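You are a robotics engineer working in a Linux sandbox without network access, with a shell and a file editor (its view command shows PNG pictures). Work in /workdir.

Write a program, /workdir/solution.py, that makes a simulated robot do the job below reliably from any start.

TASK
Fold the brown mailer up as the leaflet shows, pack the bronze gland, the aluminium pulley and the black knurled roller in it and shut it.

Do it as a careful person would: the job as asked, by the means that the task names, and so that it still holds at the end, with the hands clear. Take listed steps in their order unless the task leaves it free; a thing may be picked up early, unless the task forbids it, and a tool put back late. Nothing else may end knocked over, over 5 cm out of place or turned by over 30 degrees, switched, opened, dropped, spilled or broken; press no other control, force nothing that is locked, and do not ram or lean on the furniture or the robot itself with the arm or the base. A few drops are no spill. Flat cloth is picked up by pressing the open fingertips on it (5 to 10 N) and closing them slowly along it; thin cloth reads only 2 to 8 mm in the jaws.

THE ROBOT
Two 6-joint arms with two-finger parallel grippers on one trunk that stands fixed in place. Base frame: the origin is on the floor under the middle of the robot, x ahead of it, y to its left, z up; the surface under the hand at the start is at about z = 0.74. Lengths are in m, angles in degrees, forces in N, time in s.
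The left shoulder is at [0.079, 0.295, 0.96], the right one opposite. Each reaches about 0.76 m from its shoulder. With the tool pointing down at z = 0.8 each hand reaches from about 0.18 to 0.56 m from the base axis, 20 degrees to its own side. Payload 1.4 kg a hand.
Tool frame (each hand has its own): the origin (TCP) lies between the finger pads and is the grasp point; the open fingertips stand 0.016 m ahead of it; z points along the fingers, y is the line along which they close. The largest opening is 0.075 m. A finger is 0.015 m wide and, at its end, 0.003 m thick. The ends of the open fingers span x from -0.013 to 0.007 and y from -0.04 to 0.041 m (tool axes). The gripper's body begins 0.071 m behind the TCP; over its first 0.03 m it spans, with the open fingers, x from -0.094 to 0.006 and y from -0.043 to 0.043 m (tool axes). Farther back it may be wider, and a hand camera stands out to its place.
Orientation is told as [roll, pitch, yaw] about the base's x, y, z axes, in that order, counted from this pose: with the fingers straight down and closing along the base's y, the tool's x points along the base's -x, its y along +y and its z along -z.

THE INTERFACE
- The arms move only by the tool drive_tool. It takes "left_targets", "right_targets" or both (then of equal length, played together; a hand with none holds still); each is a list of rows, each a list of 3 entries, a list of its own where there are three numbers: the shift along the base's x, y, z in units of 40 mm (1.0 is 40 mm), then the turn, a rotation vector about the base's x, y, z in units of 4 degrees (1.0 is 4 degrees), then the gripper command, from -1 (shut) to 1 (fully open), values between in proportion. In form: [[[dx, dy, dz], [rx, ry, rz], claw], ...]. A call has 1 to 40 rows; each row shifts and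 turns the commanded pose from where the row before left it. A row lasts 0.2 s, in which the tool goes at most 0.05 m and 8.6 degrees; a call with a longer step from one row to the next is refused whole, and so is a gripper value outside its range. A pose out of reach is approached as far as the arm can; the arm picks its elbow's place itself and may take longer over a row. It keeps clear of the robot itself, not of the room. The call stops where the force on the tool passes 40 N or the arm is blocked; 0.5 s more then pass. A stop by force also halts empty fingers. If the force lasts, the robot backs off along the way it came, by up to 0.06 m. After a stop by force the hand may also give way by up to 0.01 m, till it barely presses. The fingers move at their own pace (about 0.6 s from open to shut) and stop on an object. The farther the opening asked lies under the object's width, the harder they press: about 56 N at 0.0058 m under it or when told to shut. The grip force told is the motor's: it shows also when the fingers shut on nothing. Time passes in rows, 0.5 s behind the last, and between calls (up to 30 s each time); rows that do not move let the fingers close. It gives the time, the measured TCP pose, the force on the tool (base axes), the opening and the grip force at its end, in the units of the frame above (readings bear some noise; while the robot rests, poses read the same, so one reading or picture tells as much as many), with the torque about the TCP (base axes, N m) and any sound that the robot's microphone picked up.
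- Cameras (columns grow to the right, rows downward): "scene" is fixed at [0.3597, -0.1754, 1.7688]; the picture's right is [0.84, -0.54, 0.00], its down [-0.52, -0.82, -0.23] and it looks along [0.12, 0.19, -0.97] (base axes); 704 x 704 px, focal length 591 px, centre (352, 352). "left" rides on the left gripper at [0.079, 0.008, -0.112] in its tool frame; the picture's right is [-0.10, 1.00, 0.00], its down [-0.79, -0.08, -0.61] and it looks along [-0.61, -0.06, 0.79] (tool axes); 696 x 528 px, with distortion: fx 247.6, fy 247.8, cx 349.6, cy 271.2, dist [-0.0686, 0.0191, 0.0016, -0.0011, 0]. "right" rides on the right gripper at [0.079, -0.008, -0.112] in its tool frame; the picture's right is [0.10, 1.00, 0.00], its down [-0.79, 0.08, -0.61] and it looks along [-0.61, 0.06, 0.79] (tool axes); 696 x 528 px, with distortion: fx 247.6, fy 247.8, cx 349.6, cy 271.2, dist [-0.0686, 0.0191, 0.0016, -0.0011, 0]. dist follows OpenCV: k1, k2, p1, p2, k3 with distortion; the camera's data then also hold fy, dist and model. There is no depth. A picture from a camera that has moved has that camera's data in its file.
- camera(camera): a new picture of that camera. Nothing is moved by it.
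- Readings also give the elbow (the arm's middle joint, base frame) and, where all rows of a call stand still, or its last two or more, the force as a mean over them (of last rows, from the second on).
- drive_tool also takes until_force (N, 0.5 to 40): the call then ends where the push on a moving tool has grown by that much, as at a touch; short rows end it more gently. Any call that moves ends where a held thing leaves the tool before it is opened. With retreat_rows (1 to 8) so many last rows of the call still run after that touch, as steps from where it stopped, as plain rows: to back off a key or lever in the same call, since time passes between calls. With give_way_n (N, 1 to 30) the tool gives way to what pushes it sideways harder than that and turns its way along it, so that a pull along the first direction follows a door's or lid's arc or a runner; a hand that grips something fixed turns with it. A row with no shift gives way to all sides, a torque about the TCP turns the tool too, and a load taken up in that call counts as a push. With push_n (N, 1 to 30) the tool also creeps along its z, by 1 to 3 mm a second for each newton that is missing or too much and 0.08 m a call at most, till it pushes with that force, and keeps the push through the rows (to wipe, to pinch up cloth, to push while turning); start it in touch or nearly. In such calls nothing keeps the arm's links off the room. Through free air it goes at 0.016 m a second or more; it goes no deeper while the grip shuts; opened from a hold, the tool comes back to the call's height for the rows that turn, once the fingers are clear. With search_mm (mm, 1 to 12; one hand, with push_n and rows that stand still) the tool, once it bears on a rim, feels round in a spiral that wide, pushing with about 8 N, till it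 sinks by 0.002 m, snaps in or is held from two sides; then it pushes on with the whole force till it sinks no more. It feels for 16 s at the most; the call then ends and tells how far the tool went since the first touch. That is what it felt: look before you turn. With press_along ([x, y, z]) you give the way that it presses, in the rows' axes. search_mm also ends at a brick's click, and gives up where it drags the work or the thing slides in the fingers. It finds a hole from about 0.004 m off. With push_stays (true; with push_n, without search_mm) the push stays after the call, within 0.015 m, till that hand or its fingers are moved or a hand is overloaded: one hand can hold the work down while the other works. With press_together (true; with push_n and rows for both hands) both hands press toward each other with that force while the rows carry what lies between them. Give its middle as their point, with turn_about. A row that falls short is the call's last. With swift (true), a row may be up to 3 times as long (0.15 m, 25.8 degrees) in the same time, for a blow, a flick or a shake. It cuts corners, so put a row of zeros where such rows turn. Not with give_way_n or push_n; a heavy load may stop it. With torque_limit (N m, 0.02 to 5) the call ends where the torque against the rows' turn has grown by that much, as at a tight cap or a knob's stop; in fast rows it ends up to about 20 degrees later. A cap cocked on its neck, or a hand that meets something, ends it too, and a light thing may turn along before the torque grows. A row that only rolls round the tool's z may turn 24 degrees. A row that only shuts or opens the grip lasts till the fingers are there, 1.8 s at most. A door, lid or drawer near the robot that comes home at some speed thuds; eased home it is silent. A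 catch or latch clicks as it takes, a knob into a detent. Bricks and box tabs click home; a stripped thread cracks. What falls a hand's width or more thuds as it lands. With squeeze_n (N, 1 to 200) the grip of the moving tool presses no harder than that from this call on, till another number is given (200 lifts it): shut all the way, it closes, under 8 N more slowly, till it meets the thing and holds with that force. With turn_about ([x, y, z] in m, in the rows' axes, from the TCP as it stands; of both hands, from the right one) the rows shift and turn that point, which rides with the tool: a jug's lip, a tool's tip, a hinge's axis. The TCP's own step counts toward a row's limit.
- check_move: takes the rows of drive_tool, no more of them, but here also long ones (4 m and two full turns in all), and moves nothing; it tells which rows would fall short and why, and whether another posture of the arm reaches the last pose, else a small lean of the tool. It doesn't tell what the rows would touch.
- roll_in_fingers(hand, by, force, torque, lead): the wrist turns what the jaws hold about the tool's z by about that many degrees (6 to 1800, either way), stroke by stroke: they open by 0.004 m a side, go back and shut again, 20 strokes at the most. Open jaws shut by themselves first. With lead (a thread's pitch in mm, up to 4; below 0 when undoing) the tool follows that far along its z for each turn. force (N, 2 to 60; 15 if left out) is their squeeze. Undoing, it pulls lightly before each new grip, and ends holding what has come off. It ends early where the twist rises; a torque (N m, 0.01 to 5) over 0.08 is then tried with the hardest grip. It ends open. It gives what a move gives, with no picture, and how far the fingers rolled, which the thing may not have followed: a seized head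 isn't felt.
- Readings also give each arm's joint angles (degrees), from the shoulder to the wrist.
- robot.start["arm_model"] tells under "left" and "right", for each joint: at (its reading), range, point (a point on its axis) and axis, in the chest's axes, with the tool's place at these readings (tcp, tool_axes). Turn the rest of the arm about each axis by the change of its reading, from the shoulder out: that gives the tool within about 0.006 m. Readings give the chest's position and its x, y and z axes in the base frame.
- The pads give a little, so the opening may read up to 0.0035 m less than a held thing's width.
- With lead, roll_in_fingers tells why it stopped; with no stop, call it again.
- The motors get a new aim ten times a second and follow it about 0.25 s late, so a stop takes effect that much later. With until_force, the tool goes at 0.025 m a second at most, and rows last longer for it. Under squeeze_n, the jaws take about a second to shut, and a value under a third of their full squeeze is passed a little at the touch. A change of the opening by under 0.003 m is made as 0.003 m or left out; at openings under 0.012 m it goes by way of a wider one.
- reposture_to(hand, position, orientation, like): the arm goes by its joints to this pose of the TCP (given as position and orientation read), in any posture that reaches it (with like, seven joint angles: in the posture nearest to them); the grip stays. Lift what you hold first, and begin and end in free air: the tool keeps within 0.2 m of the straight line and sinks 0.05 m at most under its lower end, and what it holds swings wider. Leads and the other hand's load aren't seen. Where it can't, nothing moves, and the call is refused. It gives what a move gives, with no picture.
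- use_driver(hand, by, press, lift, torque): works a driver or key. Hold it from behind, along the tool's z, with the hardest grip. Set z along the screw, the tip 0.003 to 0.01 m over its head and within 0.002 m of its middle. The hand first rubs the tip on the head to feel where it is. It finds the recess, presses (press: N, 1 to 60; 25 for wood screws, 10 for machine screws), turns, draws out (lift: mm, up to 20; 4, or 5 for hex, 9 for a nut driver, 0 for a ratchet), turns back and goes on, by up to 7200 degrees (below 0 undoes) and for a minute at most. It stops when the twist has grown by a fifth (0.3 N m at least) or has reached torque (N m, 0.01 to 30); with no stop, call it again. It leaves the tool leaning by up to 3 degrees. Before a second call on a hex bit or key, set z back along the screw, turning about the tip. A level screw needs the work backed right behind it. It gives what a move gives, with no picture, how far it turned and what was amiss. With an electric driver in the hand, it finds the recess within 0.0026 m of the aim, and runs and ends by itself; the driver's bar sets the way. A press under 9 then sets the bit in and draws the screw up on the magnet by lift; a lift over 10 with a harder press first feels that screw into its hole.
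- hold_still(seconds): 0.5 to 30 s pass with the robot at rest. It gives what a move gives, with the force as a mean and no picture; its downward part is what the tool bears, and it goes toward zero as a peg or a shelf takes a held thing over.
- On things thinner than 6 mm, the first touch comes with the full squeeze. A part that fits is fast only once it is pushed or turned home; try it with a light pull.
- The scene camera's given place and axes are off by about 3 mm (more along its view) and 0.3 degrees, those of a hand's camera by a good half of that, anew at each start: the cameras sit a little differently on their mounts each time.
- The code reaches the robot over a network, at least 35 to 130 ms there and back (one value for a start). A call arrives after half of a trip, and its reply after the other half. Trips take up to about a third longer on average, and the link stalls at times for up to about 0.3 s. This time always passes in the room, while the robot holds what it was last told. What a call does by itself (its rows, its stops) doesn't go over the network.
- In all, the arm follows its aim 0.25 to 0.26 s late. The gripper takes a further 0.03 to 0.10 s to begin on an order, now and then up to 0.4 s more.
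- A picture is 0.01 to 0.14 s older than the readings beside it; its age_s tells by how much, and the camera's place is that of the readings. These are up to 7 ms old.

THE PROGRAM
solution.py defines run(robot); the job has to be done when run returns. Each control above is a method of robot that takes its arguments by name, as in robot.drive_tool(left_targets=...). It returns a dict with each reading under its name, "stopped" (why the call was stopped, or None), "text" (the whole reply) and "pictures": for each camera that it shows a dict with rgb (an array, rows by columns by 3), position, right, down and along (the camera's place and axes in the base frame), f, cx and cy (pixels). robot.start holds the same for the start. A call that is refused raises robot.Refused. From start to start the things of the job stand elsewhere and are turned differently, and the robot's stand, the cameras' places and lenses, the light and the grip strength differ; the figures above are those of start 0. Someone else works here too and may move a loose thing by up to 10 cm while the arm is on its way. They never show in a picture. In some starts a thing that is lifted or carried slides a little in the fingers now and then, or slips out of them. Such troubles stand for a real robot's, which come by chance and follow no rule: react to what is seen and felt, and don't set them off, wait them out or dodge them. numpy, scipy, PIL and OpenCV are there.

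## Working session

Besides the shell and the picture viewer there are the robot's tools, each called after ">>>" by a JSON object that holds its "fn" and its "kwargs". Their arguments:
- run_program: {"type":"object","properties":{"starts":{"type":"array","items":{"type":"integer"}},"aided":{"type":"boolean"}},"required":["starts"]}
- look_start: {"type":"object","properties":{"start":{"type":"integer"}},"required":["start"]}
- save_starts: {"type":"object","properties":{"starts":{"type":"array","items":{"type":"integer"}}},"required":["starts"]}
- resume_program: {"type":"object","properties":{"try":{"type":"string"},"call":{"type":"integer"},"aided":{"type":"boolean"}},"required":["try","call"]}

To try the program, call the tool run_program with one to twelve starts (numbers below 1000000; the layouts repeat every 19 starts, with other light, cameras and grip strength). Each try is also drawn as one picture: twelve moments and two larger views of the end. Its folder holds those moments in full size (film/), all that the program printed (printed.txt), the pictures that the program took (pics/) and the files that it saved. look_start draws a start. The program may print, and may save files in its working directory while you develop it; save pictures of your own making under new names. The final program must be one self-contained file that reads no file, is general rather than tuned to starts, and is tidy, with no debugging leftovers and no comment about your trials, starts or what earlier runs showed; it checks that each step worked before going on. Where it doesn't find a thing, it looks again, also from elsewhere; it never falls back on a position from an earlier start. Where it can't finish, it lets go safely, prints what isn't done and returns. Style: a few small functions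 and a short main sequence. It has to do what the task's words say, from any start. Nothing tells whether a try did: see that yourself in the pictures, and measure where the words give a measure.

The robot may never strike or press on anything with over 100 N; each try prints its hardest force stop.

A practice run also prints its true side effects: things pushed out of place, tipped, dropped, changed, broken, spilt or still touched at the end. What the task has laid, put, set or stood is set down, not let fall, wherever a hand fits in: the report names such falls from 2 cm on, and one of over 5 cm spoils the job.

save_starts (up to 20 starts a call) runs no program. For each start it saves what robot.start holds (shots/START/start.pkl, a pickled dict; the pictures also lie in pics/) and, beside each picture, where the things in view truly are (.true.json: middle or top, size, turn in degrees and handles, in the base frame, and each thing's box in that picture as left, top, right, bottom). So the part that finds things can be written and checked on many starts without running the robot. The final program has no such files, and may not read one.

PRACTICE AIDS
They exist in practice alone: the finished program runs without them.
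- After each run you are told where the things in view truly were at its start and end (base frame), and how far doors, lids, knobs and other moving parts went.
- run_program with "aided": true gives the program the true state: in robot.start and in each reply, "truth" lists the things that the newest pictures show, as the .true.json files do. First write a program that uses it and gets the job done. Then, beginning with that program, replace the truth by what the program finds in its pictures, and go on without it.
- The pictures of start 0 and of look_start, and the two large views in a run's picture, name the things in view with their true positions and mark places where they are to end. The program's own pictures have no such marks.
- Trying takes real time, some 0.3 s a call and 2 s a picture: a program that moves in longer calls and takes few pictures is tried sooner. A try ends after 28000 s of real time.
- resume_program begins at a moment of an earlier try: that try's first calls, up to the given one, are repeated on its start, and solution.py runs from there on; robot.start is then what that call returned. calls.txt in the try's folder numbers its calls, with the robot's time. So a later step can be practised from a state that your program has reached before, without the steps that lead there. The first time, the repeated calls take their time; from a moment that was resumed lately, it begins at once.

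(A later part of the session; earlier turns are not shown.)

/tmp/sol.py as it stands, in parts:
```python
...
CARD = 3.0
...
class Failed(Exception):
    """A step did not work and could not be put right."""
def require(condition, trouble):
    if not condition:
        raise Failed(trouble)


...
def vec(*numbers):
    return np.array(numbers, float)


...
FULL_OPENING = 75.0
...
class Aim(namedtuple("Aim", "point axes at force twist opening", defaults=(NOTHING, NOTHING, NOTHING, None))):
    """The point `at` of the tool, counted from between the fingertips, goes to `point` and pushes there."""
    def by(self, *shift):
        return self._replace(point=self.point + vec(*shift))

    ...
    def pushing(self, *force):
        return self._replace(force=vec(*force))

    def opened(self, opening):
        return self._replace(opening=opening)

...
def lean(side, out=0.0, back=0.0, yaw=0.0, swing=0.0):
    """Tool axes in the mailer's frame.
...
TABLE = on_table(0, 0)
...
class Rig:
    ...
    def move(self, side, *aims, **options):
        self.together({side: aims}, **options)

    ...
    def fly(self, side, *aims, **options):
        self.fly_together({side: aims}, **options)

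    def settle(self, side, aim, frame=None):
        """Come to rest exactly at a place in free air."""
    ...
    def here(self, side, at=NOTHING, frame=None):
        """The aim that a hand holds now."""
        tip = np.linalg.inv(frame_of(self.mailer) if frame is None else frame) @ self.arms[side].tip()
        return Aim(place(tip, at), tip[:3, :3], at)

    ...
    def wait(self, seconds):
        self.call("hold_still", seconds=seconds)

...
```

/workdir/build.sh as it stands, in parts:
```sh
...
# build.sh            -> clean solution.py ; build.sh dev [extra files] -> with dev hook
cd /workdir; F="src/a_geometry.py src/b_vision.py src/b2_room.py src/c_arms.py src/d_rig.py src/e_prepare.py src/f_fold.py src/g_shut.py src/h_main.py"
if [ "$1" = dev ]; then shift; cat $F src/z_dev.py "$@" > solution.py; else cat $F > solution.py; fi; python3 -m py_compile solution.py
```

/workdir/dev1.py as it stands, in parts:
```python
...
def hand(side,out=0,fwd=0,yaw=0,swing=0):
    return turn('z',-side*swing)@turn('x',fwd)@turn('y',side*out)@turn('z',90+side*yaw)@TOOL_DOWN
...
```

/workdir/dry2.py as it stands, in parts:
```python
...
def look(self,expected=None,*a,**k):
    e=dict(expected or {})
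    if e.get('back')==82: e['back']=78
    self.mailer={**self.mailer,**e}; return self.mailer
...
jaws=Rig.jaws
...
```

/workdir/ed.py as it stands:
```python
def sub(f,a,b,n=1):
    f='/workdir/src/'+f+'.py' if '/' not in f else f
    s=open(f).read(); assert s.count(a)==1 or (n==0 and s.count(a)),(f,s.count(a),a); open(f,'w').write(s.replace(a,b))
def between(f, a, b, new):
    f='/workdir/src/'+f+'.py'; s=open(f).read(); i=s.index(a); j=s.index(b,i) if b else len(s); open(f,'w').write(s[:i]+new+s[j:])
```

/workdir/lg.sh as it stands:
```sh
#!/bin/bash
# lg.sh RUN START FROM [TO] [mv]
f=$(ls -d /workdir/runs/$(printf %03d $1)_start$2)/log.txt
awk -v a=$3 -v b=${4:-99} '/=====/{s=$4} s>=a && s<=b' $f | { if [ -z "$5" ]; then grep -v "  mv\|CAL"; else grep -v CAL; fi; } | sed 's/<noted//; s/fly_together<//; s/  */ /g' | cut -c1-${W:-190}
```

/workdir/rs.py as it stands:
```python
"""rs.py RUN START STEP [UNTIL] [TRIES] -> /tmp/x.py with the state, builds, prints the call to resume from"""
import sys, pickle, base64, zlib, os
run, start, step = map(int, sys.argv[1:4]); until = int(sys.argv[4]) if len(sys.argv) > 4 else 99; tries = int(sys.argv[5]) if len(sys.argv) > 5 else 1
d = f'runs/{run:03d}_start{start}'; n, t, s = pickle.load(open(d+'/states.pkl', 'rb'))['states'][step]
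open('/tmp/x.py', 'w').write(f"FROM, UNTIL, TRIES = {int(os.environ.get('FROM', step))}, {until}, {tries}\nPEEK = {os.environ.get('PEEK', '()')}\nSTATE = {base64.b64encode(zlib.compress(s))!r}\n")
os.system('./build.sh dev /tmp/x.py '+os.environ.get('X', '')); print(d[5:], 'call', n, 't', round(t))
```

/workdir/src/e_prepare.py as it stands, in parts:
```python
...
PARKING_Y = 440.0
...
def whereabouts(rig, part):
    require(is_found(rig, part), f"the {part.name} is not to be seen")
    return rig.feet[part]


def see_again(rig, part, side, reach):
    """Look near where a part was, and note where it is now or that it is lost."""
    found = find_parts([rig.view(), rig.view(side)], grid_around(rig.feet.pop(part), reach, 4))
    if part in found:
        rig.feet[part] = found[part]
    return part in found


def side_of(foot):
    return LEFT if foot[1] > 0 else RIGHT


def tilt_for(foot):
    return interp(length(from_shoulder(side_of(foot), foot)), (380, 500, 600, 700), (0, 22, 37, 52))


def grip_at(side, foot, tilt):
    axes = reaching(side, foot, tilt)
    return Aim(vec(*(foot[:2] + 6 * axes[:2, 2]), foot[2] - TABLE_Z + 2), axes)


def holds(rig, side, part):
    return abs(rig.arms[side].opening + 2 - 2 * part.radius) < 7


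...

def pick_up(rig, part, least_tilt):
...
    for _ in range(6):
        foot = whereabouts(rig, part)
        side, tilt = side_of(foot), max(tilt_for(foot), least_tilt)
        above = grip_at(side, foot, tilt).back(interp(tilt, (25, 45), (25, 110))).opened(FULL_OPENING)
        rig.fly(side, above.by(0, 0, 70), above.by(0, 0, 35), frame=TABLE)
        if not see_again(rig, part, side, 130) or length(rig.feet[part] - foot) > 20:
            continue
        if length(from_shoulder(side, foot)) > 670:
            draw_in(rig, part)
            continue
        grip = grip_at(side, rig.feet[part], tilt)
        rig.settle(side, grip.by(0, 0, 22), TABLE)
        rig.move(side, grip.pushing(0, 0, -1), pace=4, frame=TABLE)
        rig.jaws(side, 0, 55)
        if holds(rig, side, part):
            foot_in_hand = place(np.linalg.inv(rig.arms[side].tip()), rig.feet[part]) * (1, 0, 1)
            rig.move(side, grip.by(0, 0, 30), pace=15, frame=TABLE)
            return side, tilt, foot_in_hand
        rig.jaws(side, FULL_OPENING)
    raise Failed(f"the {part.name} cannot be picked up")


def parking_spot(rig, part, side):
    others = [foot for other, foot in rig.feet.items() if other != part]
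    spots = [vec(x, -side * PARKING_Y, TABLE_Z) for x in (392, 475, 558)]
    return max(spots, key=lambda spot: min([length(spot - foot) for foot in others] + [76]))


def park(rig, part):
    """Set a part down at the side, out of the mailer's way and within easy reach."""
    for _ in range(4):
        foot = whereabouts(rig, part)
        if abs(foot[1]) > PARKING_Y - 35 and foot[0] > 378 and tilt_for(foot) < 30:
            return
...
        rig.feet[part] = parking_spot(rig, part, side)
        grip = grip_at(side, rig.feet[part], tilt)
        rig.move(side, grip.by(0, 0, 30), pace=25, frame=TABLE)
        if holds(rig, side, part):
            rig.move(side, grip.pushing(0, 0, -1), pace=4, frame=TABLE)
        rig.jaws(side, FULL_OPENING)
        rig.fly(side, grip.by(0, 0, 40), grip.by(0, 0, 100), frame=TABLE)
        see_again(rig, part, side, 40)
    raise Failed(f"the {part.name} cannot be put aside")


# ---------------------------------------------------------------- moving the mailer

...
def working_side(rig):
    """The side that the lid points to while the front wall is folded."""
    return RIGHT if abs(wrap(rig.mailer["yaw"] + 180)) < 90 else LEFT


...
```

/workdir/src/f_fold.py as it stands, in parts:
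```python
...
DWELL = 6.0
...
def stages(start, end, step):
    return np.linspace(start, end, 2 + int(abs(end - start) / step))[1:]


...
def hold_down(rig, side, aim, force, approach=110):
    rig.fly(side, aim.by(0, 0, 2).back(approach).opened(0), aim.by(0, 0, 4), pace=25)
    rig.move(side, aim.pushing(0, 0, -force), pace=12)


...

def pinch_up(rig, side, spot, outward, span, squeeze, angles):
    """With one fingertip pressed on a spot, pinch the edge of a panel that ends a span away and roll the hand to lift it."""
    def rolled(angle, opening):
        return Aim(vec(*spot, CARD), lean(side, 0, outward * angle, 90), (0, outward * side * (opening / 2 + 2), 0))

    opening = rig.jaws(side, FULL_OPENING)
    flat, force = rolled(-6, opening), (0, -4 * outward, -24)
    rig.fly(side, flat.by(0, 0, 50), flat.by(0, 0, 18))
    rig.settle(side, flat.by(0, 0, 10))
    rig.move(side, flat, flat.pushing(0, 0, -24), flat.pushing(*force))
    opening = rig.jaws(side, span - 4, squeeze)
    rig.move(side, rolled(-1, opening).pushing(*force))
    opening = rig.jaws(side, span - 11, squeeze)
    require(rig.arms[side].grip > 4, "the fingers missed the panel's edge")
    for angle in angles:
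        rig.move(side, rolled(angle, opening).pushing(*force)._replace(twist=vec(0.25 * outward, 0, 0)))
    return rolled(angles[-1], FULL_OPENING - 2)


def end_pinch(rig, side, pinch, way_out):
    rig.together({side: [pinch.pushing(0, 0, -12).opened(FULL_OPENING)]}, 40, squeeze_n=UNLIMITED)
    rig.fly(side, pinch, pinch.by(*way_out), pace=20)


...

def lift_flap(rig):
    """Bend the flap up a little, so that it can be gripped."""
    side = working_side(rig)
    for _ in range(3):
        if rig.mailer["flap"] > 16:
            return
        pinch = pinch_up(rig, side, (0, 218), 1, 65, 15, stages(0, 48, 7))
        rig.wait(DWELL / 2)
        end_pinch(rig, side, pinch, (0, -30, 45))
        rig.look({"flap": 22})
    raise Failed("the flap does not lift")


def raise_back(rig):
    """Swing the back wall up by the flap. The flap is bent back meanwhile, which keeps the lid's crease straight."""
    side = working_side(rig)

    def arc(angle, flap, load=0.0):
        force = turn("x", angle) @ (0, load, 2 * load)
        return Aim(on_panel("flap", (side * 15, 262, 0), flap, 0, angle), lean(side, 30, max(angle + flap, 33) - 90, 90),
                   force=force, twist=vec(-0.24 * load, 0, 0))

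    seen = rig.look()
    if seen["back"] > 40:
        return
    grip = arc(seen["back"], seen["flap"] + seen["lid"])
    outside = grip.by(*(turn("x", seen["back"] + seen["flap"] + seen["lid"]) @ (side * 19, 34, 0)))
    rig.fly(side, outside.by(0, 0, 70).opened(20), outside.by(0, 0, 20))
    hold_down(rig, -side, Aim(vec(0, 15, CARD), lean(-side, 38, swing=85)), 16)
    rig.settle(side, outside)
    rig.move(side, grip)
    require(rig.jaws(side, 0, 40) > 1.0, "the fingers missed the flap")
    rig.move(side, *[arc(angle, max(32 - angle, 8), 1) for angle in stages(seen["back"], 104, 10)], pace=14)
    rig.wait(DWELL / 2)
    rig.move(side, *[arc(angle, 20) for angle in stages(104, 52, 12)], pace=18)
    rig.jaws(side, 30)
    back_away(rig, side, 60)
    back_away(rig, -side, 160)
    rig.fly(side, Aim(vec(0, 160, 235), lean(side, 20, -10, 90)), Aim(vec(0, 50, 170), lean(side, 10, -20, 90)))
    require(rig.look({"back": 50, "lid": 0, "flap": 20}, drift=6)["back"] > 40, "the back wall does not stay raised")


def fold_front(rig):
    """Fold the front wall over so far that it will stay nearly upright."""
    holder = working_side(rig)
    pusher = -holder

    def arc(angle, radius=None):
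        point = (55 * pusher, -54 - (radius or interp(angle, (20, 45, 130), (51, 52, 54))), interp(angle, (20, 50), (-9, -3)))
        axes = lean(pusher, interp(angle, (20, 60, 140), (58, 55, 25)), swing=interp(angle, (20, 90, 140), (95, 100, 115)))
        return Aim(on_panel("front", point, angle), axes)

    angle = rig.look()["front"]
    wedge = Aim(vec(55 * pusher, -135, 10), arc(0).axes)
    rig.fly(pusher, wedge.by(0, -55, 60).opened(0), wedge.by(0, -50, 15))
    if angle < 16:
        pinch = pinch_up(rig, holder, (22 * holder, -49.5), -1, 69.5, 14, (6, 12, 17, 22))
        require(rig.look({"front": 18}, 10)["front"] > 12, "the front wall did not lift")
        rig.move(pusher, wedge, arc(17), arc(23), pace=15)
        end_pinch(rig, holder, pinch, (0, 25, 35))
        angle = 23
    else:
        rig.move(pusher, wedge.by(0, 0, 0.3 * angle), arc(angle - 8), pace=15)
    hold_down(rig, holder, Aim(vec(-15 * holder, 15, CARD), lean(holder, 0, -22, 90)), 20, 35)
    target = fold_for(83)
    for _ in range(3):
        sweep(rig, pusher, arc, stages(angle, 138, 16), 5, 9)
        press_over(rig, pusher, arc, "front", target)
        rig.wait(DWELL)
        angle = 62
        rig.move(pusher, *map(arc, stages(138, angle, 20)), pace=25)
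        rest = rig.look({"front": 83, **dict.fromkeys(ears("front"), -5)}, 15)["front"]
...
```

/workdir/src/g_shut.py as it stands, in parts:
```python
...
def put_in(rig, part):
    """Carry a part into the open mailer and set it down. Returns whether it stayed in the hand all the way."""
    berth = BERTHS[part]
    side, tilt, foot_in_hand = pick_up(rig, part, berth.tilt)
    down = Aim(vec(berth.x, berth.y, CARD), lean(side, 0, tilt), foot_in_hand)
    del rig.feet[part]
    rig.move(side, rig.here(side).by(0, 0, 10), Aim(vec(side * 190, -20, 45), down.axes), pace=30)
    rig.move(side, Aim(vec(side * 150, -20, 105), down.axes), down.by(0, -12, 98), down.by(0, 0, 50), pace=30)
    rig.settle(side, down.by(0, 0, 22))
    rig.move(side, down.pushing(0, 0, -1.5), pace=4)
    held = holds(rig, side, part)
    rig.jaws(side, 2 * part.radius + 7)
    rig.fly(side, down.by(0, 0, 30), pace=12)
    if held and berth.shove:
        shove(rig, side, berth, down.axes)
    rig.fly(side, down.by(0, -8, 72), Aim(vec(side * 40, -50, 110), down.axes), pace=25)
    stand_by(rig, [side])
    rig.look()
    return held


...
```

```bash
cd /workdir; W=200 ./lg.sh 93 14 15 15 mv | head -34; echo;  W=200 ./lg.sh 93 13 17 17 mv | head -24; echo; W=200 ./lg.sh 93 7 16 17 mv | grep -v let_go | head -70
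```

```text
[453 t631] ===== 15 pack the bronze gland 
[454 t635] mv fly l [348.9 423.1 100.2] e[ 2.5 -0.3 4.7] 
[457 t637] PARTS see_again<pick_up bronz [393. 441.] e[-2. 2.] alumi [477. 439.] e[ 0. -3.] 
[458 t639] mv fly l [396.4 442.4 24. ] e[-0.4 -0.9 2.1] 
[459 t641] mv move<pick_up l [396.4 442.4 2. ] e[-0.5 0.9 5.2] F[ 0. 0. -1.] a[0.1 0.3 0.4] 
[460 t643] jaws l 0 -> 0.0 42.7 
[461 t645] jaws l 75.0 -> 74.0 0.1 
[462 t647] mv fly l [350.9 423.2 100.2] e[4. 0.2 2.3] 
[465 t648] PARTS see_again<pick_up bronz [327. 481.] e[-2. 3.] alumi [477. 439.] e[ 0. -3.] 
[466 t650] mv fly l [289.2 455.3 100.2] e[3.5 1.2 3.1] 
[469 t651] PARTS see_again<pick_up bronz [326. 480.] e[-3. 2.] 
[470 t653] !! : row 3 (row 3: the arm would meet the robot's body; short by 0.008 m and 0.0 degrees) 
[471 t654] !! : row 1 (row 1: the arm would meet the robot's body; short by 0.011 m and 0.0 degrees) 
[472 t654] !! : row 1 (row 1: the arm would meet the robot's body; short by 0.012 m and 0.0 degrees) 
[473 t655] !! : row 1 (row 1: the arm would meet the robot's body; short by 0.013 m and 0.0 degrees) 
[473 t655] mv fly l [329.1 482.1 24. ] e[-23.6 -17.1 51.1] 
[474 t656] !! : row 1 (row 1: the arm would meet the robot's body; short by 0.012 m and 0.0 degrees) 
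[475 t657] !! : row 1 (row 1: the arm would meet the robot's body; short by 0.012 m and 0.0 degrees) 
[476 t658] !! : row 1 (row 1: the arm would meet the robot's body; short by 0.012 m and 0.0 degrees) 
[477 t658] !! : row 1 (row 1: the arm would meet the robot's body; short by 0.012 m and 0.0 degrees) 
[477 t658] mv fly l [329.1 482.1 24. ] e[-23.6 -17.2 51. ] 
[478 t659] !! : row 1 (row 1: the arm would meet the robot's body; short by 0.012 m and 0.0 degrees) 
[479 t660] !! : row 1 (row 1: the arm would meet the robot's body; short by 0.012 m and 0.0 degrees) 
[480 t661] !! : row 1 (row 1: the arm would meet the robot's body; short by 0.012 m and 0.0 degrees) 
[481 t662] !! : row 1 (row 1: the arm would meet the robot's body; short by 0.012 m and 0.0 degrees) 
[481 t662] mv fly l [329.1 482.1 24. ] e[-23.6 -17.2 51. ] 
[482 t662] !! : row 1 (row 1: the arm would meet the robot's body; short by 0.013 m and 0.0 degrees) 
[483 t663] !! : row 1 (row 1: the arm would meet the robot's body; short by 0.012 m and 0.0 degrees) 
[484 t664] !! : row 1 (row 1: the arm would meet the robot's body; short by 0.012 m and 0.0 degrees) 
[485 t664] !! : row 1 (row 1: the arm would meet the robot's body; short by 0.013 m and 0.0 degrees) 
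[485 t664] mv fly l [329.1 482.1 24. ] e[-23.6 -17.3 50.9] 
[485 t664] FAILED the left hand does not get to its place 
[485 t664] EXC the left hand does not get to its place 
[486 t665] mv move<let_go l [-466.5 -98.8 74.9] e[ 0.3 -0.9 -1.6] 

[647 t870] ===== 17 pack the black knurled roller 
[648 t873] mv fly r [ 387.6 -442.7 60.8] e[-0.3 -1.9 5.6] 
[651 t874] PARTS see_again<pick_up black [ 393. -445.] e[-7. -2.] 
[652 t876] mv fly r [ 394.7 -445.7 24. ] e[ 0.3 -0.1 4.8] 
[653 t878] mv move<pick_up r [ 394.7 -445.7 2. ] e[-3.2 -0.5 0.5] F[ 0. 0. -1.] a[-0. 0.2 -0.5] 
[654 t880] jaws r 0 -> 41.1 55.8 
[655 t881] mv move<pick_up r [ 394.7 -445.7 32. ] e[-6.8 1. -8.7] 
[656 t883] mv move<put_in r [190. -20. 45.] e[-0.3 -2.6 -5.2] 
[657 t886] mv move<put_in r [ 3. -22. 53.] e[ 0.1 -4.9 -2.7] 
[658 t887] mv fly r [ 3. -22. 25.] e[-13.1 13.3 14.6] 
[659 t888] mv fly r [ 3. -22. 25.] e[-8.8 11.6 6.7] 
[660 t888] mv fly r [ 3. -22. 25.] e[ 14.1 -12.9 -19.6] 
[661 t890] mv fly r [ 3. -22. 25.] e[ 13.3 -14.3 -15.8] 
[661 t890] FAILED the right hand does not get to its place 
[661 t890] EXC the right hand does not get to its place 
[662 t890] mv move<let_go l [-240.8 -33.2 162. ] e[ 0.6 -0.2 0.7] 
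[663 t891] jaws l 0 -> 0.0 39.0 
[664 t893] mv fly l [-276.1 -49.4 265.2] e[ 3.4 2.6 -0.2] 
[665 t894] mv move<let_go r [ 17. -35.9 11.6] e[1.3 0.4 0.3] 
[666 t896] jaws r 75.0 -> 75.0 0.1 
[667 t898] mv fly r [ 14. -54.3 187.5] e[ 3.8 -0. 0.6] 
[668 t900] mv stand_by l [-235. -20. 160.] e[2. 3.4 6. ] r [235. -20. 160.] e[-1.4 -1.8 2.5] 
[672 t902] LOOK attempt<run [399.4 -6.9 -89.4] [-3.6 0.1 -0.4] sh0.90 F=88 B=90 Fl=17 lw=-6 rt=80(90) ri=99(90) 
[673 t904] mv stand_aside l [250. 430. 200.] e[ 1.4 -3.9 0.1] r [ 250. -430. 200.] e[-0.8 0.1 4.6] 

[473 t682] ===== 16 pack the aluminium pulley 
[474 t685] mv fly l [430.7 425.4 100.2] e[-0. -0.2 1.1] 
[477 t686] PARTS see_again<pick_up alumi [474. 439.] e[-6. -5.] 
[478 t689] mv fly l [477.5 440.2 24. ] e[-2.5 0.3 -2.6] 
[479 t690] mv fly l [477.5 440.2 24. ] e[ 0.3 1.5 -0.8] 
[480 t690] mv fly l [477.5 440.2 24. ] e[ 0.2 1.3 -1.1] 
[481 t691] mv fly l [477.5 440.2 24. ] e[ 0.6 0.8 -1. ] 
[482 t693] mv move<pick_up l [477.5 440.2 2. ] e[-3.3 -1.5 2.9] F[ 0. 0. -1.] a[-0.2 0.7 0.4] 
[483 t695] jaws l 0 -> 48.8 57.8 
[484 t696] mv move<pick_up l [477.5 440.2 32. ] e[-4.1 -3.3 -6. ] 
[485 t699] mv move<put_in l [-190. -20. 45.] e[ 0.7 -2.2 -6.3] 
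[486 t701] !! stopped in row 6 (left hand): the held thing left the tool; the commanded pose is now the measured one 
[486 t701] STOP ('left_position', [0.3968, 0.0926, 0.8505]) ('left_ft_force', [-1.1, 1.2, -1.3]) ('left_opening', 0.0) ('left_joint angles', [37.0, 17.1, 0.0, 119.3, 14.4, 110.8, 32.8]) ('right_positi
[488 t704] mv move<put_in l [24. 18. 53.] e[1.2 0.1 3.9] 
[489 t705] mv fly l [24. 18. 25.] e[ 2.7 -1.4 2.6] 
[490 t706] mv fly l [24. 18. 25.] e[-0.3 -1.2 -0.1] 
[491 t706] mv fly l [24. 18. 25.] e[-1.5 0.1 -0.1] 
[492 t707] mv fly l [24. 18. 25.] e[-1.3 -0. -0.6] 
[493 t709] mv move<put_in l [24. 18. 3.] e[-3.2 -4.2 2.2] F[ 0. 0. -1.5] a[-0.7 0.7 -0.3] 
[494 t711] jaws l 57 -> 57.4 0.2 
[495 t712] mv fly l [24. 18. 33.] e[-4.1 -1.4 -6.7] 
[496 t714] mv fly l [-40. -50. 110.] e[ 2.8 -0.7 -1.5] 
[497 t716] mv stand_by l [-235. -20. 160.] e[-0.5 -2.8 0.3] 
[501 t718] LOOK put_in<pack [410.8 1.4 -90.3] [-4.2 -7.6 0.7] sh0.91 F=89 B=90 Fl=22(18) lw=-7 rt=80(89) ri=99(90) 
[502 t720] mv stand_aside l [250. 430. 200.] e[ 2.5 -1.9 -1.4] r [ 250. -430. 200.] e[ 2.6 1.5 -1.1] 
[506 t722] PARTS is_found<pack alumi [398. 139.] e[-3. -7.] black [ 392. -440.] e[-4. -8.] 
[506 t722] FAILED the aluminium pulley slipped from the fingers 
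[506 t722] EXC the aluminium pulley slipped from the fingers 
[508 t727] jaws l 75.0 -> 75.0 0.1 
[509 t728] !! : row 5 (row 5: joint 4 at its end (1 is at the shoulder); short by 0.013 m and 0.0 degrees) 
[510 t729] !! : row 1 (row 1: joint 4 at its end (1 is at the shoulder); short by 0.009 m and 0.0 degrees) 
[511 t730] !! : row 1 (row 1: joint 4 at its end (1 is at the shoulder); short by 0.011 m and 0.0 degrees) 
[511 t730] mv fly l [-426.4 -160.9 313.7] e[ -1.1 0.3 -48.3] 
[513 t732] jaws r 75.0 -> 74.7 0.1 
[514 t734] !! : row 6 (row 6: joint 4 at its end (1 is at the shoulder); short by 0.011 m and 0.0 degrees) 
[515 t735] !! : row 1 (row 1: joint 4 at its end (1 is at the shoulder); short by 0.013 m and 0.0 degrees) 
[515 t735] mv fly r [ 431.4 -156.3 314. ] e[ 0.5 0.9 -29.9] 
[516 t737] mv stand_by l [-235. -20. 160.] e[-1.9 -1. 3.3] r [235. -20. 160.] e[0.3 1. 0.4] 
[520 t739] LOOK attempt<run [410.5 1.5 -90.3] [-4.5 -7.5 0.7] sh0.91 F=89 B=90 Fl=22(18) lw=-7 rt=80(89) ri=99(90) 
[521 t742] mv fly l [356.7 158.7 100.2] e[-2.2 -0.2 2.4] 
[524 t743] PARTS see_again<pick_up alumi [395. 141.] e[-6. -5.] bronz [436. 50.] e[-2. -8.] 
[525 t746] mv fly l [398.3 139.4 24. ] e[-2.1 3.2 3.1] 
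[526 t746] mv fly l [398.3 139.4 24. ] e[ 0.2 2.4 -0.4] 
[527 t747] mv fly l [398.3 139.4 24. ] e[ 0.8 1.8 -1.6] 
[528 t748] mv fly l [398.3 139.4 24. ] e[ 0.7 1.4 -1.5] 
[529 t750] mv move<pick_up l [398.3 139.4 2. ] e[0.5 0.8 3.2] F[ 0. 0. -1.] a[ 0.1 -0.5 -0. ] 
[530 t752] jaws l 0 -> 49.0 58.2 
[531 t753] mv move<pick_up l [398.3 139.4 32. ] e[-4.7 -0.8 -7.8] 
[532 t755] mv move<put_in l [-190. -20. 45.] e[ 2.6 -1.6 -5. ] 
[533 t758] mv move<put_in l [24. 18. 53.] e[ 3.6 -3.7 -2.3] 
[534 t759] mv fly l [24. 18. 25.] e[ 5.7 -2.4 -0.2] 
[535 t760] mv fly l [24. 18. 25.] e[-1.4 -1.8 -4.1] 
[536 t760] mv fly l [24. 18. 25.] e[-2.6 -2.3 -4.4] 
[537 t761] mv fly l [24. 18. 25.] e[-1.6 -0.3 -2.4] 
[538 t763] mv move<put_in l [24. 18. 3.] e[-2.8 0. 2.7] F[ 0. 0. -1.5] a[0.3 0.1 0.1] 
[539 t765] jaws l 57 -> 57.0 0.6 
[540 t766] mv fly l [24. 18. 33.] e[-2.6 2.3 -0.5] 
[541 t768] jaws l 0 -> 0.0 44.5 
[542 t769] mv fly l [-12. 18. 27.] e[-0.8 3.8 3.4] 
[543 t770] mv fly l [-12. 18. 27.] e[0.7 0.7 1.4] 
[544 t773] mv move<shove l [17. 18. 9.] e[4.8 2.4 5.3] F[1. 0. 0.] a[ 0.4 -1.3 -0. ] 
[545 t774] mv move<shove l [11. 18. 29.] e[ 3.7 -0.7 -1.4] 
[546 t776] mv fly l [-40. -50. 110.] e[0.9 0.9 2.2] 
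[547 t778] mv stand_by l [-235. -20. 160.] e[-2.5 -3. -2.1] 
[551 t779] LOOK put_in<pack [413.7 -8.1 -88.3] [-4.3 -6.1 0.7] sh0.91 F=89 B=90 Fl=22(18) lw=-8 rt=80(89) ri=99(90) 
[551 t779] ===== 17 pack the black knurled roller 
[552 t782] mv fly r [ 386.6 -437.7 60.8] e[-0.1 2. 4.2] 
[555 t784] PARTS see_again<pick_up black [ 388. -440.] e[-8. -8.] 
[556 t786] mv fly r [ 389.7 -440.7 24. ] e[0.9 0.9 3.5] 
[557 t786] mv fly r [ 389.7 -440.7 24. ] e[-0.6 -0.3 -1.2] 
```

```bash
cd /workdir; for s in 0 3 6 10 12 7; do echo "-- $s"; W=120 ./lg.sh 93 $s 17 17 mv | grep -A7 "put_in r \[ *3. -22. 53" | head -8; done; ls runs/093_start14; W=200 ./lg.sh 93 13 6 6 mv | grep "jaws\|LOOK"; cat film.py
```

```text
-- 0
[541 t807] mv move<put_in r [ 3. -22. 53.] e[ 1.4 -3.9 -3. ] 
[542 t808] mv fly r [ 3. -22. 25.] e[ 2. -3.4 -4.7] 
[543 t809] mv fly r [ 3. -22. 25.] e[ 3. -2. -4.] 
[544 t810] mv fly r [ 3. -22. 25.] e[ 2.9 -0.8 -3.9] 
[545 t810] mv fly r [ 3. -22. 25.] e[ 2.5 0. -3. ] 
[546 t813] mv move<put_in r [ 3. -22. 3.] e[2.2 0.6 1.3] F[ 0. 0. -1.5] a[-0.3 -0.5 0.1] 
[547 t814] jaws r 49 -> 49.1 0.0 
[548 t815] mv fly r [ 3. -22. 33.] e[-0.5 5.1 -1. ] 
-- 3
[508 t723] mv move<put_in r [ 3. -22. 53.] e[-2. -4. -1.2] 
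[509 t724] mv fly r [ 3. -22. 25.] e[-0.1 -3.9 -2.6] 
[510 t725] mv fly r [ 3. -22. 25.] e[ 1.7 -2.6 -2.9] 
[511 t726] mv fly r [ 3. -22. 25.] e[ 2.3 -1.8 -1.6] 
[512 t726] mv fly r [ 3. -22. 25.] e[ 0.8 -0.6 -1.9] 
[513 t728] mv move<put_in r [ 3. -22. 3.] e[ 3.4 -0.9 1.2] F[ 0. 0. -1.5] a[ 0.1 -0.3 -0.2] 
[514 t730] jaws r 49 -> 49.2 0.0 
[515 t731] mv fly r [ 3. -22. 33.] e[0.2 2. 1.6] 
-- 6
[517 t709] mv move<put_in r [ 3. -22. 53.] e[ 1.8 -4.8 1.9] 
[518 t710] mv fly r [ 3. -22. 25.] e[ 1. -3.1 -1. ] 
[519 t711] mv fly r [ 3. -22. 25.] e[ 1.2 -2.2 -2.3] 
[520 t712] mv fly r [ 3. -22. 25.] e[ 1.1 -1. -0.9] 
[521 t712] mv fly r [ 3. -22. 25.] e[ 0.3 -0.7 -1.3] 
[522 t714] mv move<put_in r [ 3. -22. 3.] e[ 0.7 -0.6 7.2] F[ 0. 0. -1.5] a[-0. 0.2 0. ] 
[523 t716] jaws r 49 -> 49.2 0.0 
[524 t717] mv fly r [ 3. -22. 33.] e[-1.9 3.1 -0.7] 
-- 10
[531 t757] mv move<put_in r [ 3. -22. 53.] e[ 0.9 -3.1 -2. ] 
[532 t758] mv fly r [ 3. -22. 25.] e[ 1.6 -3.3 -3.7] 
[533 t759] mv fly r [ 3. -22. 25.] e[ 2.1 -2.6 -3.6] 
[534 t760] mv fly r [ 3. -22. 25.] e[ 2.2 -1.7 -3.5] 
[535 t761] mv fly r [ 3. -22. 25.] e[ 3.1 -1.4 -3.2] 
[536 t763] mv move<put_in r [ 3. -22. 3.] e[0.9 0.6 3.5] F[ 0. 0. -1.5] a[0.6 0.4 0. ] 
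[537 t764] jaws r 49 -> 49.3 0.0 
[538 t765] mv fly r [ 3. -22. 33.] e[-0.5 3.5 2.8] 
-- 12
[551 t806] mv move<put_in r [ 3. -22. 53.] e[-0.7 -5.3 -0.7] 
[552 t807] mv fly r [ 3. -22. 25.] e[ 0.7 -6. -2.6] 
[553 t808] mv fly r [ 3. -22. 25.] e[ 1.5 -4.6 -2.8] 
[554 t808] mv fly r [ 3. -22. 25.] e[ 1.1 0.1 -1.5] 
[555 t810] mv move<put_in r [ 3. -22. 3.] e[1.2 0.4 4. ] F[ 0. 0. -1.5] a[ 0.2 -0.1 -0.1] 
[556 t812] jaws r 49 -> 49.1 0.1 
[557 t814] mv fly r [ 3. -22. 33.] e[-0.4 3.9 -2. ] 
[558 t815] mv fly r [ 40. -50. 110.] e[-3.7 6.8 1.4] 
-- 7
[564 t798] mv move<put_in r [ 3. -22. 53.] e[0.4 0.7 1.6] 
[565 t799] mv fly r [ 3. -22. 25.] e[-11.6 14.8 17. ] 
[566 t801] mv fly r [ 3. -22. 25.] e[-10.1 13.6 10.2] 
[567 t802] mv fly r [ 3. -22. 25.] e[ 11. -10.6 -19.1] 
[568 t803] mv fly r [ 3. -22. 25.] e[ 12.3 -12.3 -12.1] 
[568 t803] FAILED the right hand does not get to its place 
[568 t803] EXC the right hand does not get to its place 
[569 t804] mv move<let_go l [-246.7 -34.8 158.8] e[-1.9 0. -1. ] 
calls.txt
film
film.png
log.txt
pics
printed.txt
solution.py
states.pkl
[117 t141] jaws r 75.0 -> 75.0 0.1 
[124 t151] jaws r 61 -> 62.5 5.6 
[126 t158] jaws r 54 -> 60.3 11.3 
[140 t172] LOOK lift_flap [ 400.8 -53. -160. ] [-4.2 0. -0. ] sh0.95 
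[141 t173] jaws r 75.0 -> 75.0 0.1 
[148 t183] jaws r 61 -> 61.4 4.0 
[150 t190] jaws r 54 -> 59.8 13.8 
[164 t204] LOOK lift_flap [ 404. -59.2 -160.1] [-4. -0.2 -0.1] sh0.95 
[165 t206] jaws r 75.0 -> 74.7 0.0 
[172 t216] jaws r 61 -> 62.3 4.0 
[174 t223] jaws r 54 -> 60.5 13.6 
[188 t236] LOOK lift_flap [ 406.4 -64.6 -160.2] [-4.6 0.4 -0.2] sh0.95 
[190 t239] jaws l 0 -> 0.0 43.3 
[193 t243] jaws r 75.0 -> 74.9 0.0 
[199 t249] LOOK attempt<run [ 406.9 -65. -160.2] [-4.1 -0. -0.2] sh0.95 
[200 t251] jaws r 75.0 -> 74.9 0.1 
[207 t261] jaws r 61 -> 62.3 5.5 
[209 t268] jaws r 54 -> 60.5 14.0 
[223 t282] LOOK lift_flap [ 409.1 -70.6 -160.2] [-3.9 0.4 -0.2] sh0.95 
[224 t283] jaws r 75.0 -> 75.0 0.2 
[231 t293] jaws r 61 -> 62.3 4.9 
[233 t300] jaws r 54 -> 61.6 15.0 
[247 t314] LOOK lift_flap [ 411.8 -76.5 -160.3] [-4.2 0.5 -0.3] sh0.94 Fl=27 
"film.py RUN START idx... -> v/a.png"
import sys,glob
from PIL import Image,ImageDraw
d=f'runs/{int(sys.argv[1]):03d}_start{sys.argv[2]}'; F=sorted(glob.glob(d+'/film/*.png')); print([f.split('/')[-1][:-4] for f in F])
F=[F[int(i)] for i in sys.argv[3:]] or F; cols=min(4,len(F)); W=Image.new('RGB',(400*cols,400*((len(F)+cols-1)//cols)))
for k,f in enumerate(F):
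    i=Image.open(f).convert('RGB'); i=i.crop(((i.width-i.height)//2,0,(i.width+i.height)//2,i.height)).resize((400,400)); ImageDraw.Draw(i).text((3,3),f.split('/')[-1],fill=(255,255,0)); W.paste(i,(k%cols*400,k//cols*400))
W.save('v/a.png')
```

```bash
cd /workdir; python3 - <<'EOF'
import sys; sys.path.insert(0,'/workdir')
from ed import *
between('f_fold','def pinch_up(','def end_pinch(','''PINCH_SLANTS = (-3.5, -5.5, -2.5, -4.5)


def pinch_up(rig, side, spot, outward, slant, least, angles):
    """With one fingertip pressed on a spot, pinch the edge of the next panel and roll the hand to lift it.

    The slant shares the hand's weight between the tips. The jaws close to `least` at the most.
    """
    def rolled(angle, opening):
        return Aim(vec(*spot, CARD), lean(side, 0, outward * angle, 90), (0, outward * side * (opening / 2 + 2), 0))

    opening = rig.jaws(side, FULL_OPENING)
    flat, force = rolled(-6, opening), (0, -4 * outward, -24)
    rig.fly(side, flat.by(0, 0, 50), flat.by(0, 0, 18))
    rig.settle(side, flat.by(0, 0, 10))
    rig.move(side, flat, flat.pushing(0, 0, -24), rolled(slant, opening).pushing(*force))
    opening = rig.jaws(side, least, 14.5)
    for angle in angles if rig.arms[side].grip > 4 else ():
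        rig.move(side, rolled(angle, opening).pushing(*force)._replace(twist=vec(0.25 * outward, 0, 0)))
    return rig.here(side, flat.at)._replace(point=flat.point)


''')
between('f_fold','def lift_flap(','def raise_back(','''def lift_flap(rig):
    """Bend the flap up a little, so that it can be gripped."""
    side = working_side(rig)
    for slant in PINCH_SLANTS:
        if rig.mailer["flap"] < 14:
            pinch = pinch_up(rig, side, (0, 218), 1, slant, 54, stages(0, 48, 7))
            rig.wait(DWELL / 2)
            end_pinch(rig, side, pinch, (0, -30, 45))
            rig.look({"flap": 22})
    require(rig.mailer["flap"] >= 14, "the flap does not lift")


''')
between('f_fold','''    wedge = Aim(vec(55 * pusher, -135, 10), arc(0).axes)''','''    hold_down(rig, holder, Aim(vec(-15''','''    wedge = Aim(vec(55 * pusher, -135, 10), arc(0).axes)
    rig.fly(pusher, wedge.by(0, -55, 60).opened(0), wedge.by(0, -50, 15))
    if angle < 16:
        pinch = pinch_front(rig, holder)
        rig.move(pusher, wedge, arc(17), arc(23), pace=15)
        end_pinch(rig, holder, pinch, (0, 25, 35))
        angle = 23
    else:
        rig.move(pusher, wedge.by(0, 0, 0.3 * angle), arc(angle - 8), pace=15)
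''')
sub('f_fold','''def fold_front(rig):''','''def pinch_front(rig, side):
    """Lift the front wall's edge and keep it lifted. Returns the hand's aim."""
    for slant in PINCH_SLANTS:
        pinch = pinch_up(rig, side, (22 * side, -49.5), -1, slant, 58.5, (6, 12, 17, 22))
        if rig.look({"front": 18}, 10)["front"] > 12:
            return pinch
        end_pinch(rig, side, pinch, (0, 10, 45))
    raise Failed("the front wall does not lift")


def fold_front(rig):''')
between('e_prepare','def pick_up(','''        above = grip_at''','''def pick_up(rig, part, wanted_tilt):
    """Take a part off the table. Returns the hand's side, its tilt, and where the part's foot is in the hand."""
    for _ in range(6):
        foot = whereabouts(rig, part)
        side, tilt = side_of(foot), max(tilt_for(foot), min(wanted_tilt, interp(foot[0], (290, 382), (0, 38))))
''')
sub('e_prepare','rig.move(side, grip.pushing(0, 0, -1), pace=4, frame=TABLE)\n        rig.jaws(side, 0, 55)','rig.move(side, grip, grip.pushing(0, 0, -3.5), pace=4, frame=TABLE)\n        rig.jaws(side, 0, 55)')
between('e_prepare','def park(','# ---------------------------------------------------------------- moving','''def set_aside(rig, part, side, tilt):
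    """Set a part that a hand holds down at the side."""
    rig.feet[part] = parking_spot(rig, part, side)
    grip = grip_at(side, rig.feet[part], tilt)
    rig.move(side, grip.by(0, 0, 30), pace=25, frame=TABLE)
    if holds(rig, side, part):
        rig.move(side, grip.pushing(0, 0, -1), pace=4, frame=TABLE)
    rig.jaws(side, FULL_OPENING)
    rig.fly(side, grip.by(0, 0, 40), grip.by(0, 0, 100), frame=TABLE)
    see_again(rig, part, side, 40)


def park(rig, part):
    """Get a part out of the mailer's way and within easy reach."""
    for _ in range(4):
        foot = whereabouts(rig, part)
        if abs(foot[1]) > PARKING_Y - 35 and foot[0] > 375 and tilt_for(foot) < 30:
            return
        side, tilt, _ = pick_up(rig, part, tilt_for(parking_spot(rig, part, side_of(foot))))
        set_aside(rig, part, side, tilt)
    raise Failed(f"the {part.name} cannot be put aside")


''')
sub('g_shut','''    side, tilt, foot_in_hand = pick_up(rig, part, berth.tilt)
''','''    side, tilt, foot_in_hand = pick_up(rig, part, berth.tilt)
    if abs(tilt - berth.tilt) > 4:
        set_aside(rig, part, side, tilt)
        side, tilt, foot_in_hand = pick_up(rig, part, berth.tilt)
''')
EOF
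sed -n '/^def end_pinch/,/^$/p' src/f_fold.py; python3 dry2.py 17 | cut -c1-200; PEEK="(17,)" python3 rs.py 93 13 17 17
```

```text
def end_pinch(rig, side, pinch, way_out):
    rig.together({side: [pinch.pushing(0, 0, -12).opened(FULL_OPENING)]}, 40, squeeze_n=UNLIMITED)
    rig.fly(side, pinch, pinch.by(*way_out), pace=20)

mailer [396, 111, -131] edge 184.0
call 19  play:693<set_aside:962<park:973  l UNREACH=-5@5/5 J4
dry ok 2 407 calls 690 s
093_start13 call 647 t 870
```

>>> {"fn": "resume_program", "kwargs": {"try": "093_start13", "call": 647, "aided": true}}

```text
start 13: the program ran to its end; ended at 902 s after 81 calls; force stops 0; side effects: none; picture: runs/094_start13/film.png
truly, at the start (base frame, m): brown mailer middle [0.302, 0.059, 0.741], turned -103.0 degrees; bronze gland middle [0.531, 0.331, 0.748], turned 159.0 degrees; brown mailer inside top [0.306, 0.058, 0.743], turned -103.0 degrees; aluminium pulley middle [0.428, 0.36, 0.748], turned 155.0 degrees; black knurled roller middle [0.456, -0.191, 0.748], turned -172.0 degrees; brown mailer right outer wall middle [0.273, -0.069, 0.741], turned to -0.0 degrees (shut 90.0, open 0.0); brown mailer right front ear middle [0.192, -0.038, 0.741], turned to -0.0 degrees (shut 90.0, open 0.0); brown mailer right wall top middle [0.265, -0.105, 0.741], turned to 0.0 degrees (shut 90.0, open 0.0); brown mailer right back ear middle [0.36, -0.076, 0.741], turned to 0.0 degrees (shut 90.0, open 0.0); brown mailer right inner wall middle [0.257, -0.14, 0.741], turned to 0.0 degrees (shut 90.0, open 0.0); brown mailer left inner wall middle [0.347, 0.258, 0.741], turned to 0.0 degrees (shut 90.0, open 0.0); brown mailer left wall top middle [0.339, 0.223, 0.741], turned to 0.0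 degrees (shut 90.0, open 0.0); brown mailer front wall middle [0.217, 0.078, 0.741], turned to 0.0 degrees (shut 90.0, open 0.0); brown mailer left outer wall middle [0.331, 0.187, 0.741], turned to -0.0 degrees (shut 90.0, open 0.0); brown mailer left front ear middle [0.245, 0.194, 0.741], turned to -0.0 degrees (shut 90.0, open 0.0); brown mailer back wall middle [0.387, 0.04, 0.741], turned to -0.0 degrees (shut 90.0, open 0.0)
truly, at the end (base frame, m): brown mailer middle [0.406, -0.006, 0.741], turned -90.0 degrees; bronze gland middle [0.421, 0.032, 0.751], turned 152.0 degrees; brown mailer inside top [0.41, -0.006, 0.743], turned -90.0 degrees; aluminium pulley middle [0.431, -0.055, 0.751], turned 142.0 degrees; black knurled roller middle [0.385, -0.011, 0.751], turned 172.0 degrees; brown mailer right lid wing middle [0.464, -0.117, 0.86], turned to -1.4 degrees (shut 90.0, open 0.0); brown mailer left lid wing middle [0.465, 0.105, 0.86], turned to -5.6 degrees (shut 90.0, open 0.0); brown mailer right wall top middle [0.406, -0.101, 0.808], turned to 89.6 degrees (shut 90.0, open 0.0); brown mailer left wall top middle [0.406, 0.089, 0.808], turned to 80.1 degrees (shut 90.0, open 0.0); brown mailer right outer wall middle [0.406, -0.105, 0.775], turned to 89.6 degrees (shut 90.0, open 0.0); brown mailer right inner wall middle [0.406, -0.098, 0.775], turned to 89.7 degrees (shut 90.0, open 0.0); brown mailer left outer wall middle [0.406, 0.092, 0.775], turned to 89.7 degrees (shut 90.0, open 0.0); brown mailer right back ear middle [0.437, -0.101, 0.773], turned to 89.5 degrees (shut 90.0, open 0.0); brown mailer left inner wall middle [0.406, 0.085, 0.776], turned to 99.2 degrees (shut 90.0, open 0.0); brown mailer left back ear middle [0.436,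 0.089, 0.773], turned to 89.5 degrees (shut 90.0, open 0.0); brown mailer tuck flap middle [0.458, -0.006, 0.941], turned to 14.9 degrees (shut 90.0, open 0.0)
truly, parts that move: brown mailer right outer wall turns from 90 (shut) to 0 (open) degrees: -0 at the start, -0 to 90.6 on the way, 89.6 at the end; brown mailer right front ear turns from 90 (shut) to 0 (open) degrees: -0 at the start, -13.5 to 163.4 on the way, 89.5 at the end; brown mailer right wall top turns from 90 (shut) to 0 (open) degrees: 0 at the start, -0.3 to 98.4 on the way, 89.6 at the end; brown mailer right back ear turns from 90 (shut) to 0 (open) degrees: 0 at the start, -51.2 to 168.4 on the way, 89.5 at the end; brown mailer right inner wall turns from 90 (shut) to 0 (open) degrees: 0 at the start, 0 to 111.5 on the way, 89.7 at the end; brown mailer left inner wall turns from 90 (shut) to 0 (open) degrees: 0 at the start, -0.1 to 110.8 on the way, 99.2 at the end; brown mailer left wall top turns from 90 (shut) to 0 (open) degrees: 0 at the start, -0.1 to 98.8 on the way, 80.1 at the end; brown mailer front wall turns from 90 (shut) to 0 (open) degrees: 0 at the start, 0 to 141.5 on the way, 90.1 at the end
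ALL DONE
t 902
```

```bash
cd /workdir; W=220 ./lg.sh 94 13 17 17 mv; W=220 ./lg.sh 93 13 16 16 mv | tail -22; ls runs/094_start13/pics | tr '\n' ' '
```

```text
[647 t0] ===== 17 pack the black knurled roller 
[651 t873] mv fly r [ 387.6 -442.7 60.8] e[-1.2 -2.3 5.8] || [406. -6. -90.] t0 F=90 B=89 Fl=20 lw=-6
[657 t874] PARTS see_again<pick_up black [ 393. -445.] e[-7. -2.] 
[661 t876] mv fly r [ 394.7 -445.7 24. ] e[ 0.4 -1.5 4.8] || [406. -6. -90.] t0 F=90 B=89 Fl=20 lw=-6
[665 t877] mv fly r [ 394.7 -445.7 24. ] e[-0.2 -0.3 0.2] || [406. -6. -90.] t0 F=90 B=89 Fl=20 lw=-6
[669 t880] mv move<pick_up r [ 394.7 -445.7 2. ] e[-1.2 -0.3 -0.1] F[ 0. 0. -3.5] a[-0.4 0.3 0.1] || [406. -6. -90.] t0 F=90 B=89 Fl=20 lw=-6
[673 t881] jaws r 0 -> 41.1 56.1 || [406. -6. -90.] t0 F=90 B=89 Fl=20 lw=-6
[677 t882] mv move<pick_up r [ 394.7 -445.7 32. ] e[ -6.6 1.2 -11.3] || [406. -6. -90.] t0 F=90 B=89 Fl=20 lw=-6
[681 t885] mv move<put_in r [190. -20. 45.] e[ 0.1 -4.2 -6.2] || [406. -6. -90.] t0 F=90 B=89 lw=-6
[685 t888] mv move<put_in r [ 3. -22. 53.] e[ 1.1 -6.5 -5.7] || [406. -6. -90.] t0 F=90 B=89
[689 t889] mv fly r [ 3. -22. 25.] e[-2.2 0.2 -4.9] || [406. -6. -90.] t0 F=90 B=89 Lid=-4
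[693 t890] mv fly r [ 3. -22. 25.] e[ 5.2 -6.6 -5.4] || [406. -6. -90.] t0 F=90 B=89 Lid=-4
[697 t891] mv fly r [ 3. -22. 25.] e[ 5.2 -4.5 -4.6] || [406. -6. -90.] t0 F=90 B=89 Lid=-4
[701 t892] mv fly r [ 3. -22. 25.] e[ 2.7 -1.5 -2.6] || [406. -6. -90.] t0 F=90 B=89 Lid=-4
[705 t894] mv move<put_in r [ 3. -22. 3.] e[1.5 1.5 3.5] F[ 0. 0. -1.5] a[ 0.5 0.2 -0.1] || [406. -6. -90.] t0 F=90 B=89 Lid=-3
[709 t895] jaws r 49 -> 49.1 0.1 || [406. -6. -90.] t0 F=90 B=89 Lid=-3
[713 t897] mv fly r [ 3. -22. 33.] e[-2.6 5.6 3.9] || [406. -6. -90.] t0 F=90 B=89 Lid=-4
[717 t898] mv fly r [ 40. -50. 110.] e[-3. 9. 5.1] || [406. -6. -90.] t0 F=90 B=89 Fl=15
[721 t900] mv stand_by r [235. -20. 160.] e[-4.3 4.7 6.3] || [406. -6. -90.] t0 Fl=15 lw=-6
[728 t902] LOOK put_in<pack [403.1 -6. -89.9] [-2.9 -0. 0.1] sh0.89 F=89 B=90 Fl=18(15) lw=-6 rt=80(90) ri=99(90) 
[728 t902] END 
[623 t838] mv fly l [473.5 441.2 24. ] e[0.6 1. 0.1] 
[624 t840] mv move<pick_up l [473.5 441.2 2. ] e[-3.2 0. 2.9] F[ 0. 0. -1.] a[0.1 0.8 0.3] 
[625 t842] jaws l 0 -> 48.8 55.8 
[626 t843] mv move<pick_up l [473.5 441.2 32. ] e[-4.5 0.2 -6.7] 
[627 t846] mv move<put_in l [-190. -20. 45.] e[-3.5 -1.9 -6.2] 
[628 t849] mv move<put_in l [24. 18. 53.] e[ 1.4 -4.6 -3.6] 
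[629 t850] mv fly l [24. 18. 25.] e[ 2.1 -2.6 1.4] 
[630 t850] mv fly l [24. 18. 25.] e[-0.4 1.2 -0.7] 
[631 t851] mv fly l [24. 18. 25.] e[ 0.1 -0.7 -2.1] 
[632 t854] mv move<put_in l [24. 18. 3.] e[-0.7 -0.1 3.3] F[ 0. 0. -1.5] a[ 0. 0. -0.1] 
[633 t855] jaws l 57 -> 56.8 0.1 
[634 t856] mv fly l [24. 18. 33.] e[-0.6 0.5 -3.5] 
[635 t858] jaws l 0 -> 0.0 38.8 
[636 t859] mv fly l [-12. 18. 27.] e[ 3.2 0.3 -0.8] 
[637 t859] mv fly l [-12. 18. 27.] e[-2.3 0.3 -1.4] 
[638 t860] mv fly l [-12. 18. 27.] e[-2.2 0.2 -1.5] 
[639 t861] mv fly l [-12. 18. 27.] e[-1.5 0.3 -0.5] 
[640 t864] mv move<shove l [17. 18. 9.] e[5.7 4.3 7.1] F[1. 0. 0.] a[ 0.8 -1.8 -0.3] 
[641 t865] mv move<shove l [11. 18. 29.] e[ 0.5 0.8 -1. ] 
[642 t867] mv fly l [-40. -50. 110.] e[2.8 3.6 3.7] 
[643 t869] mv stand_by l [-235. -20. 160.] e[ 1. -3.4 1.9] 
[647 t870] LOOK put_in<pack [403.2 -5.8 -89.9] [-2.8 0.2 0.1] sh0.91 F=88 B=90 Fl=20 lw=-7 rt=80(90) ri=99(90) 
702_right.json 702_right.png 704_scene.json 704_scene.png 705_left.json 705_left.png 706_right.json 706_right.png 708_scene.json 708_scene.png 709_left.json 709_left.png 710_right.json 710_right.png 711_scene.json 711_scene.png 712_right.json 712_right.png 714_scene.json 714_scene.png 715_left.json 715_left.png 716_right.json 716_right.png 718_scene.json 718_scene.png 719_left.json 719_left.png 720_right.json 720_right.png 722_scene.json 722_scene.png 723_left.json 723_left.png 724_right.json 724_right.png 726_scene.json 726_scene.png 727_left.json 727_left.png 728_right.json 728_right.png 730_scene.json 730_scene.png 731_left.json 731_left.png 732_right.json 732_right.png 734_scene.json 734_scene.png 735_left.json 735_left.png 736_right.json 736_right.png 738_scene.json 738_scene.png 739_left.json 739_left.png 740_right.json 740_right.png 742_scene.json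 742_scene.png 743_left.json 743_left.png 744_right.json 744_right.png 746_scene.json 746_scene.png 747_left.json 747_left.png 748_right.json 748_right.png 750_scene.json 750_scene.png 751_left.json 751_left.png 752_right.json 752_right.png 754_scene.json 754_scene.png 755_left.json 755_left.png 756_right.json 756_right.png 758_scene.json 758_scene.png 759_left.json 759_left.png 760_right.json 760_right.png 762_scene.json 762_scene.png 763_left.json 763_left.png 764_right.json 764_right.png 766_scene.json 766_scene.png 767_left.json 767_left.png 768_right.json 768_right.png 770_scene.json 770_scene.png 771_left.json 771_left.png 772_right.json 772_right.png 774_scene.json 774_scene.png 775_left.json 775_left.png 776_right.json 776_right.png 778_scene.json 778_scene.png 779_left.json 779_left.png 780_right.json 780_right.png 781_scene.json 781_scene.png 782_left.json 782_left.png 783_right.json 783_right.png 
```

```bash
cd /workdir; python3 - <<'EOF'
from PIL import Image
d='runs/094_start13/pics/'
ims=[Image.open(d+n+'.png').convert('RGB') for n in ('743_left','747_left','746_scene')]
W=Image.new('RGB',(696*2,528))
W.paste(ims[1],(0,0)); W.paste(ims[2].crop((200,150,552,417)).resize((696,528)),(696,0)); W.save('v/a.png')
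EOF
grep -n "def hand_parts" -A22 hand.py
```

```text
13:def hand_parts(opening):
14-    "convex parts in the TCP frame"
15-    g=opening/2; P={}
16-    for s in(-1,1):
17-        for i,(a,b) in enumerate(zip(FZ,FZ[1:])):
18-            P[f'f{i}{"-+"[s>0]}']=np.array([(x,s*(g+y),z) for z,x0,x1,t in(a,b) for x in(x0,x1) for y in(0,t)],float)
19-    P['body']=box(-94,6,-45,45,-101,-71); P['motor']=cyl((-44,0,0),(0,0,-1),29,101,200)
20-    c=np.array([79,0,-112.]); al=np.array([-.61,0,.79]); dn=np.array([-.79,0,-.61])
21-    P['cam']=np.array([c+a*al+b*dn+[0,y,0] for a in(0,-20) for b in(-11,11) for y in(-20,20)])
22-    P['stick']=box(-20,75,-10,10,-126,-118)
23-    return P
24-def ik(h,T,q=None):
25-    m=ARM[h]; q=np.array(m['at'] if q is None else q,float)
26-    for i in range(60):
27-        P,A,F=joint_axes(m,q); F=F@pose((0,0,TIP)); J=np.r_[np.cross(np.radians(A),F[:3,3]-P).T,3*A.T][:,JOINTS]
28-        e=np.r_[T[:3,3]-F[:3,3],3*rotvec(T[:3,:3]@F[:3,:3].T)]
29-        if np.abs(e).max()<0.2: break
30-        dq=np.linalg.solve(J.T@J+1e-2*np.eye(6),J.T@e); q[JOINTS]+=dq*min(1,15/np.abs(dq).max())
31-        q=np.clip(q,*np.array(m['range']).T)
32-    return q,np.abs(e).max()
33-def arm_parts(h,M,p,R,opening=0):
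34-    T=M@pose(p,R); q,e=ik(h,T); P,A,F=joint_axes(ARM[h],q); I=np.linalg.inv(M)
35-    parts={n:place(pose(p,R)@pose((0,0,-TIP)),v) for n,v in hand_parts(opening).items()}
```

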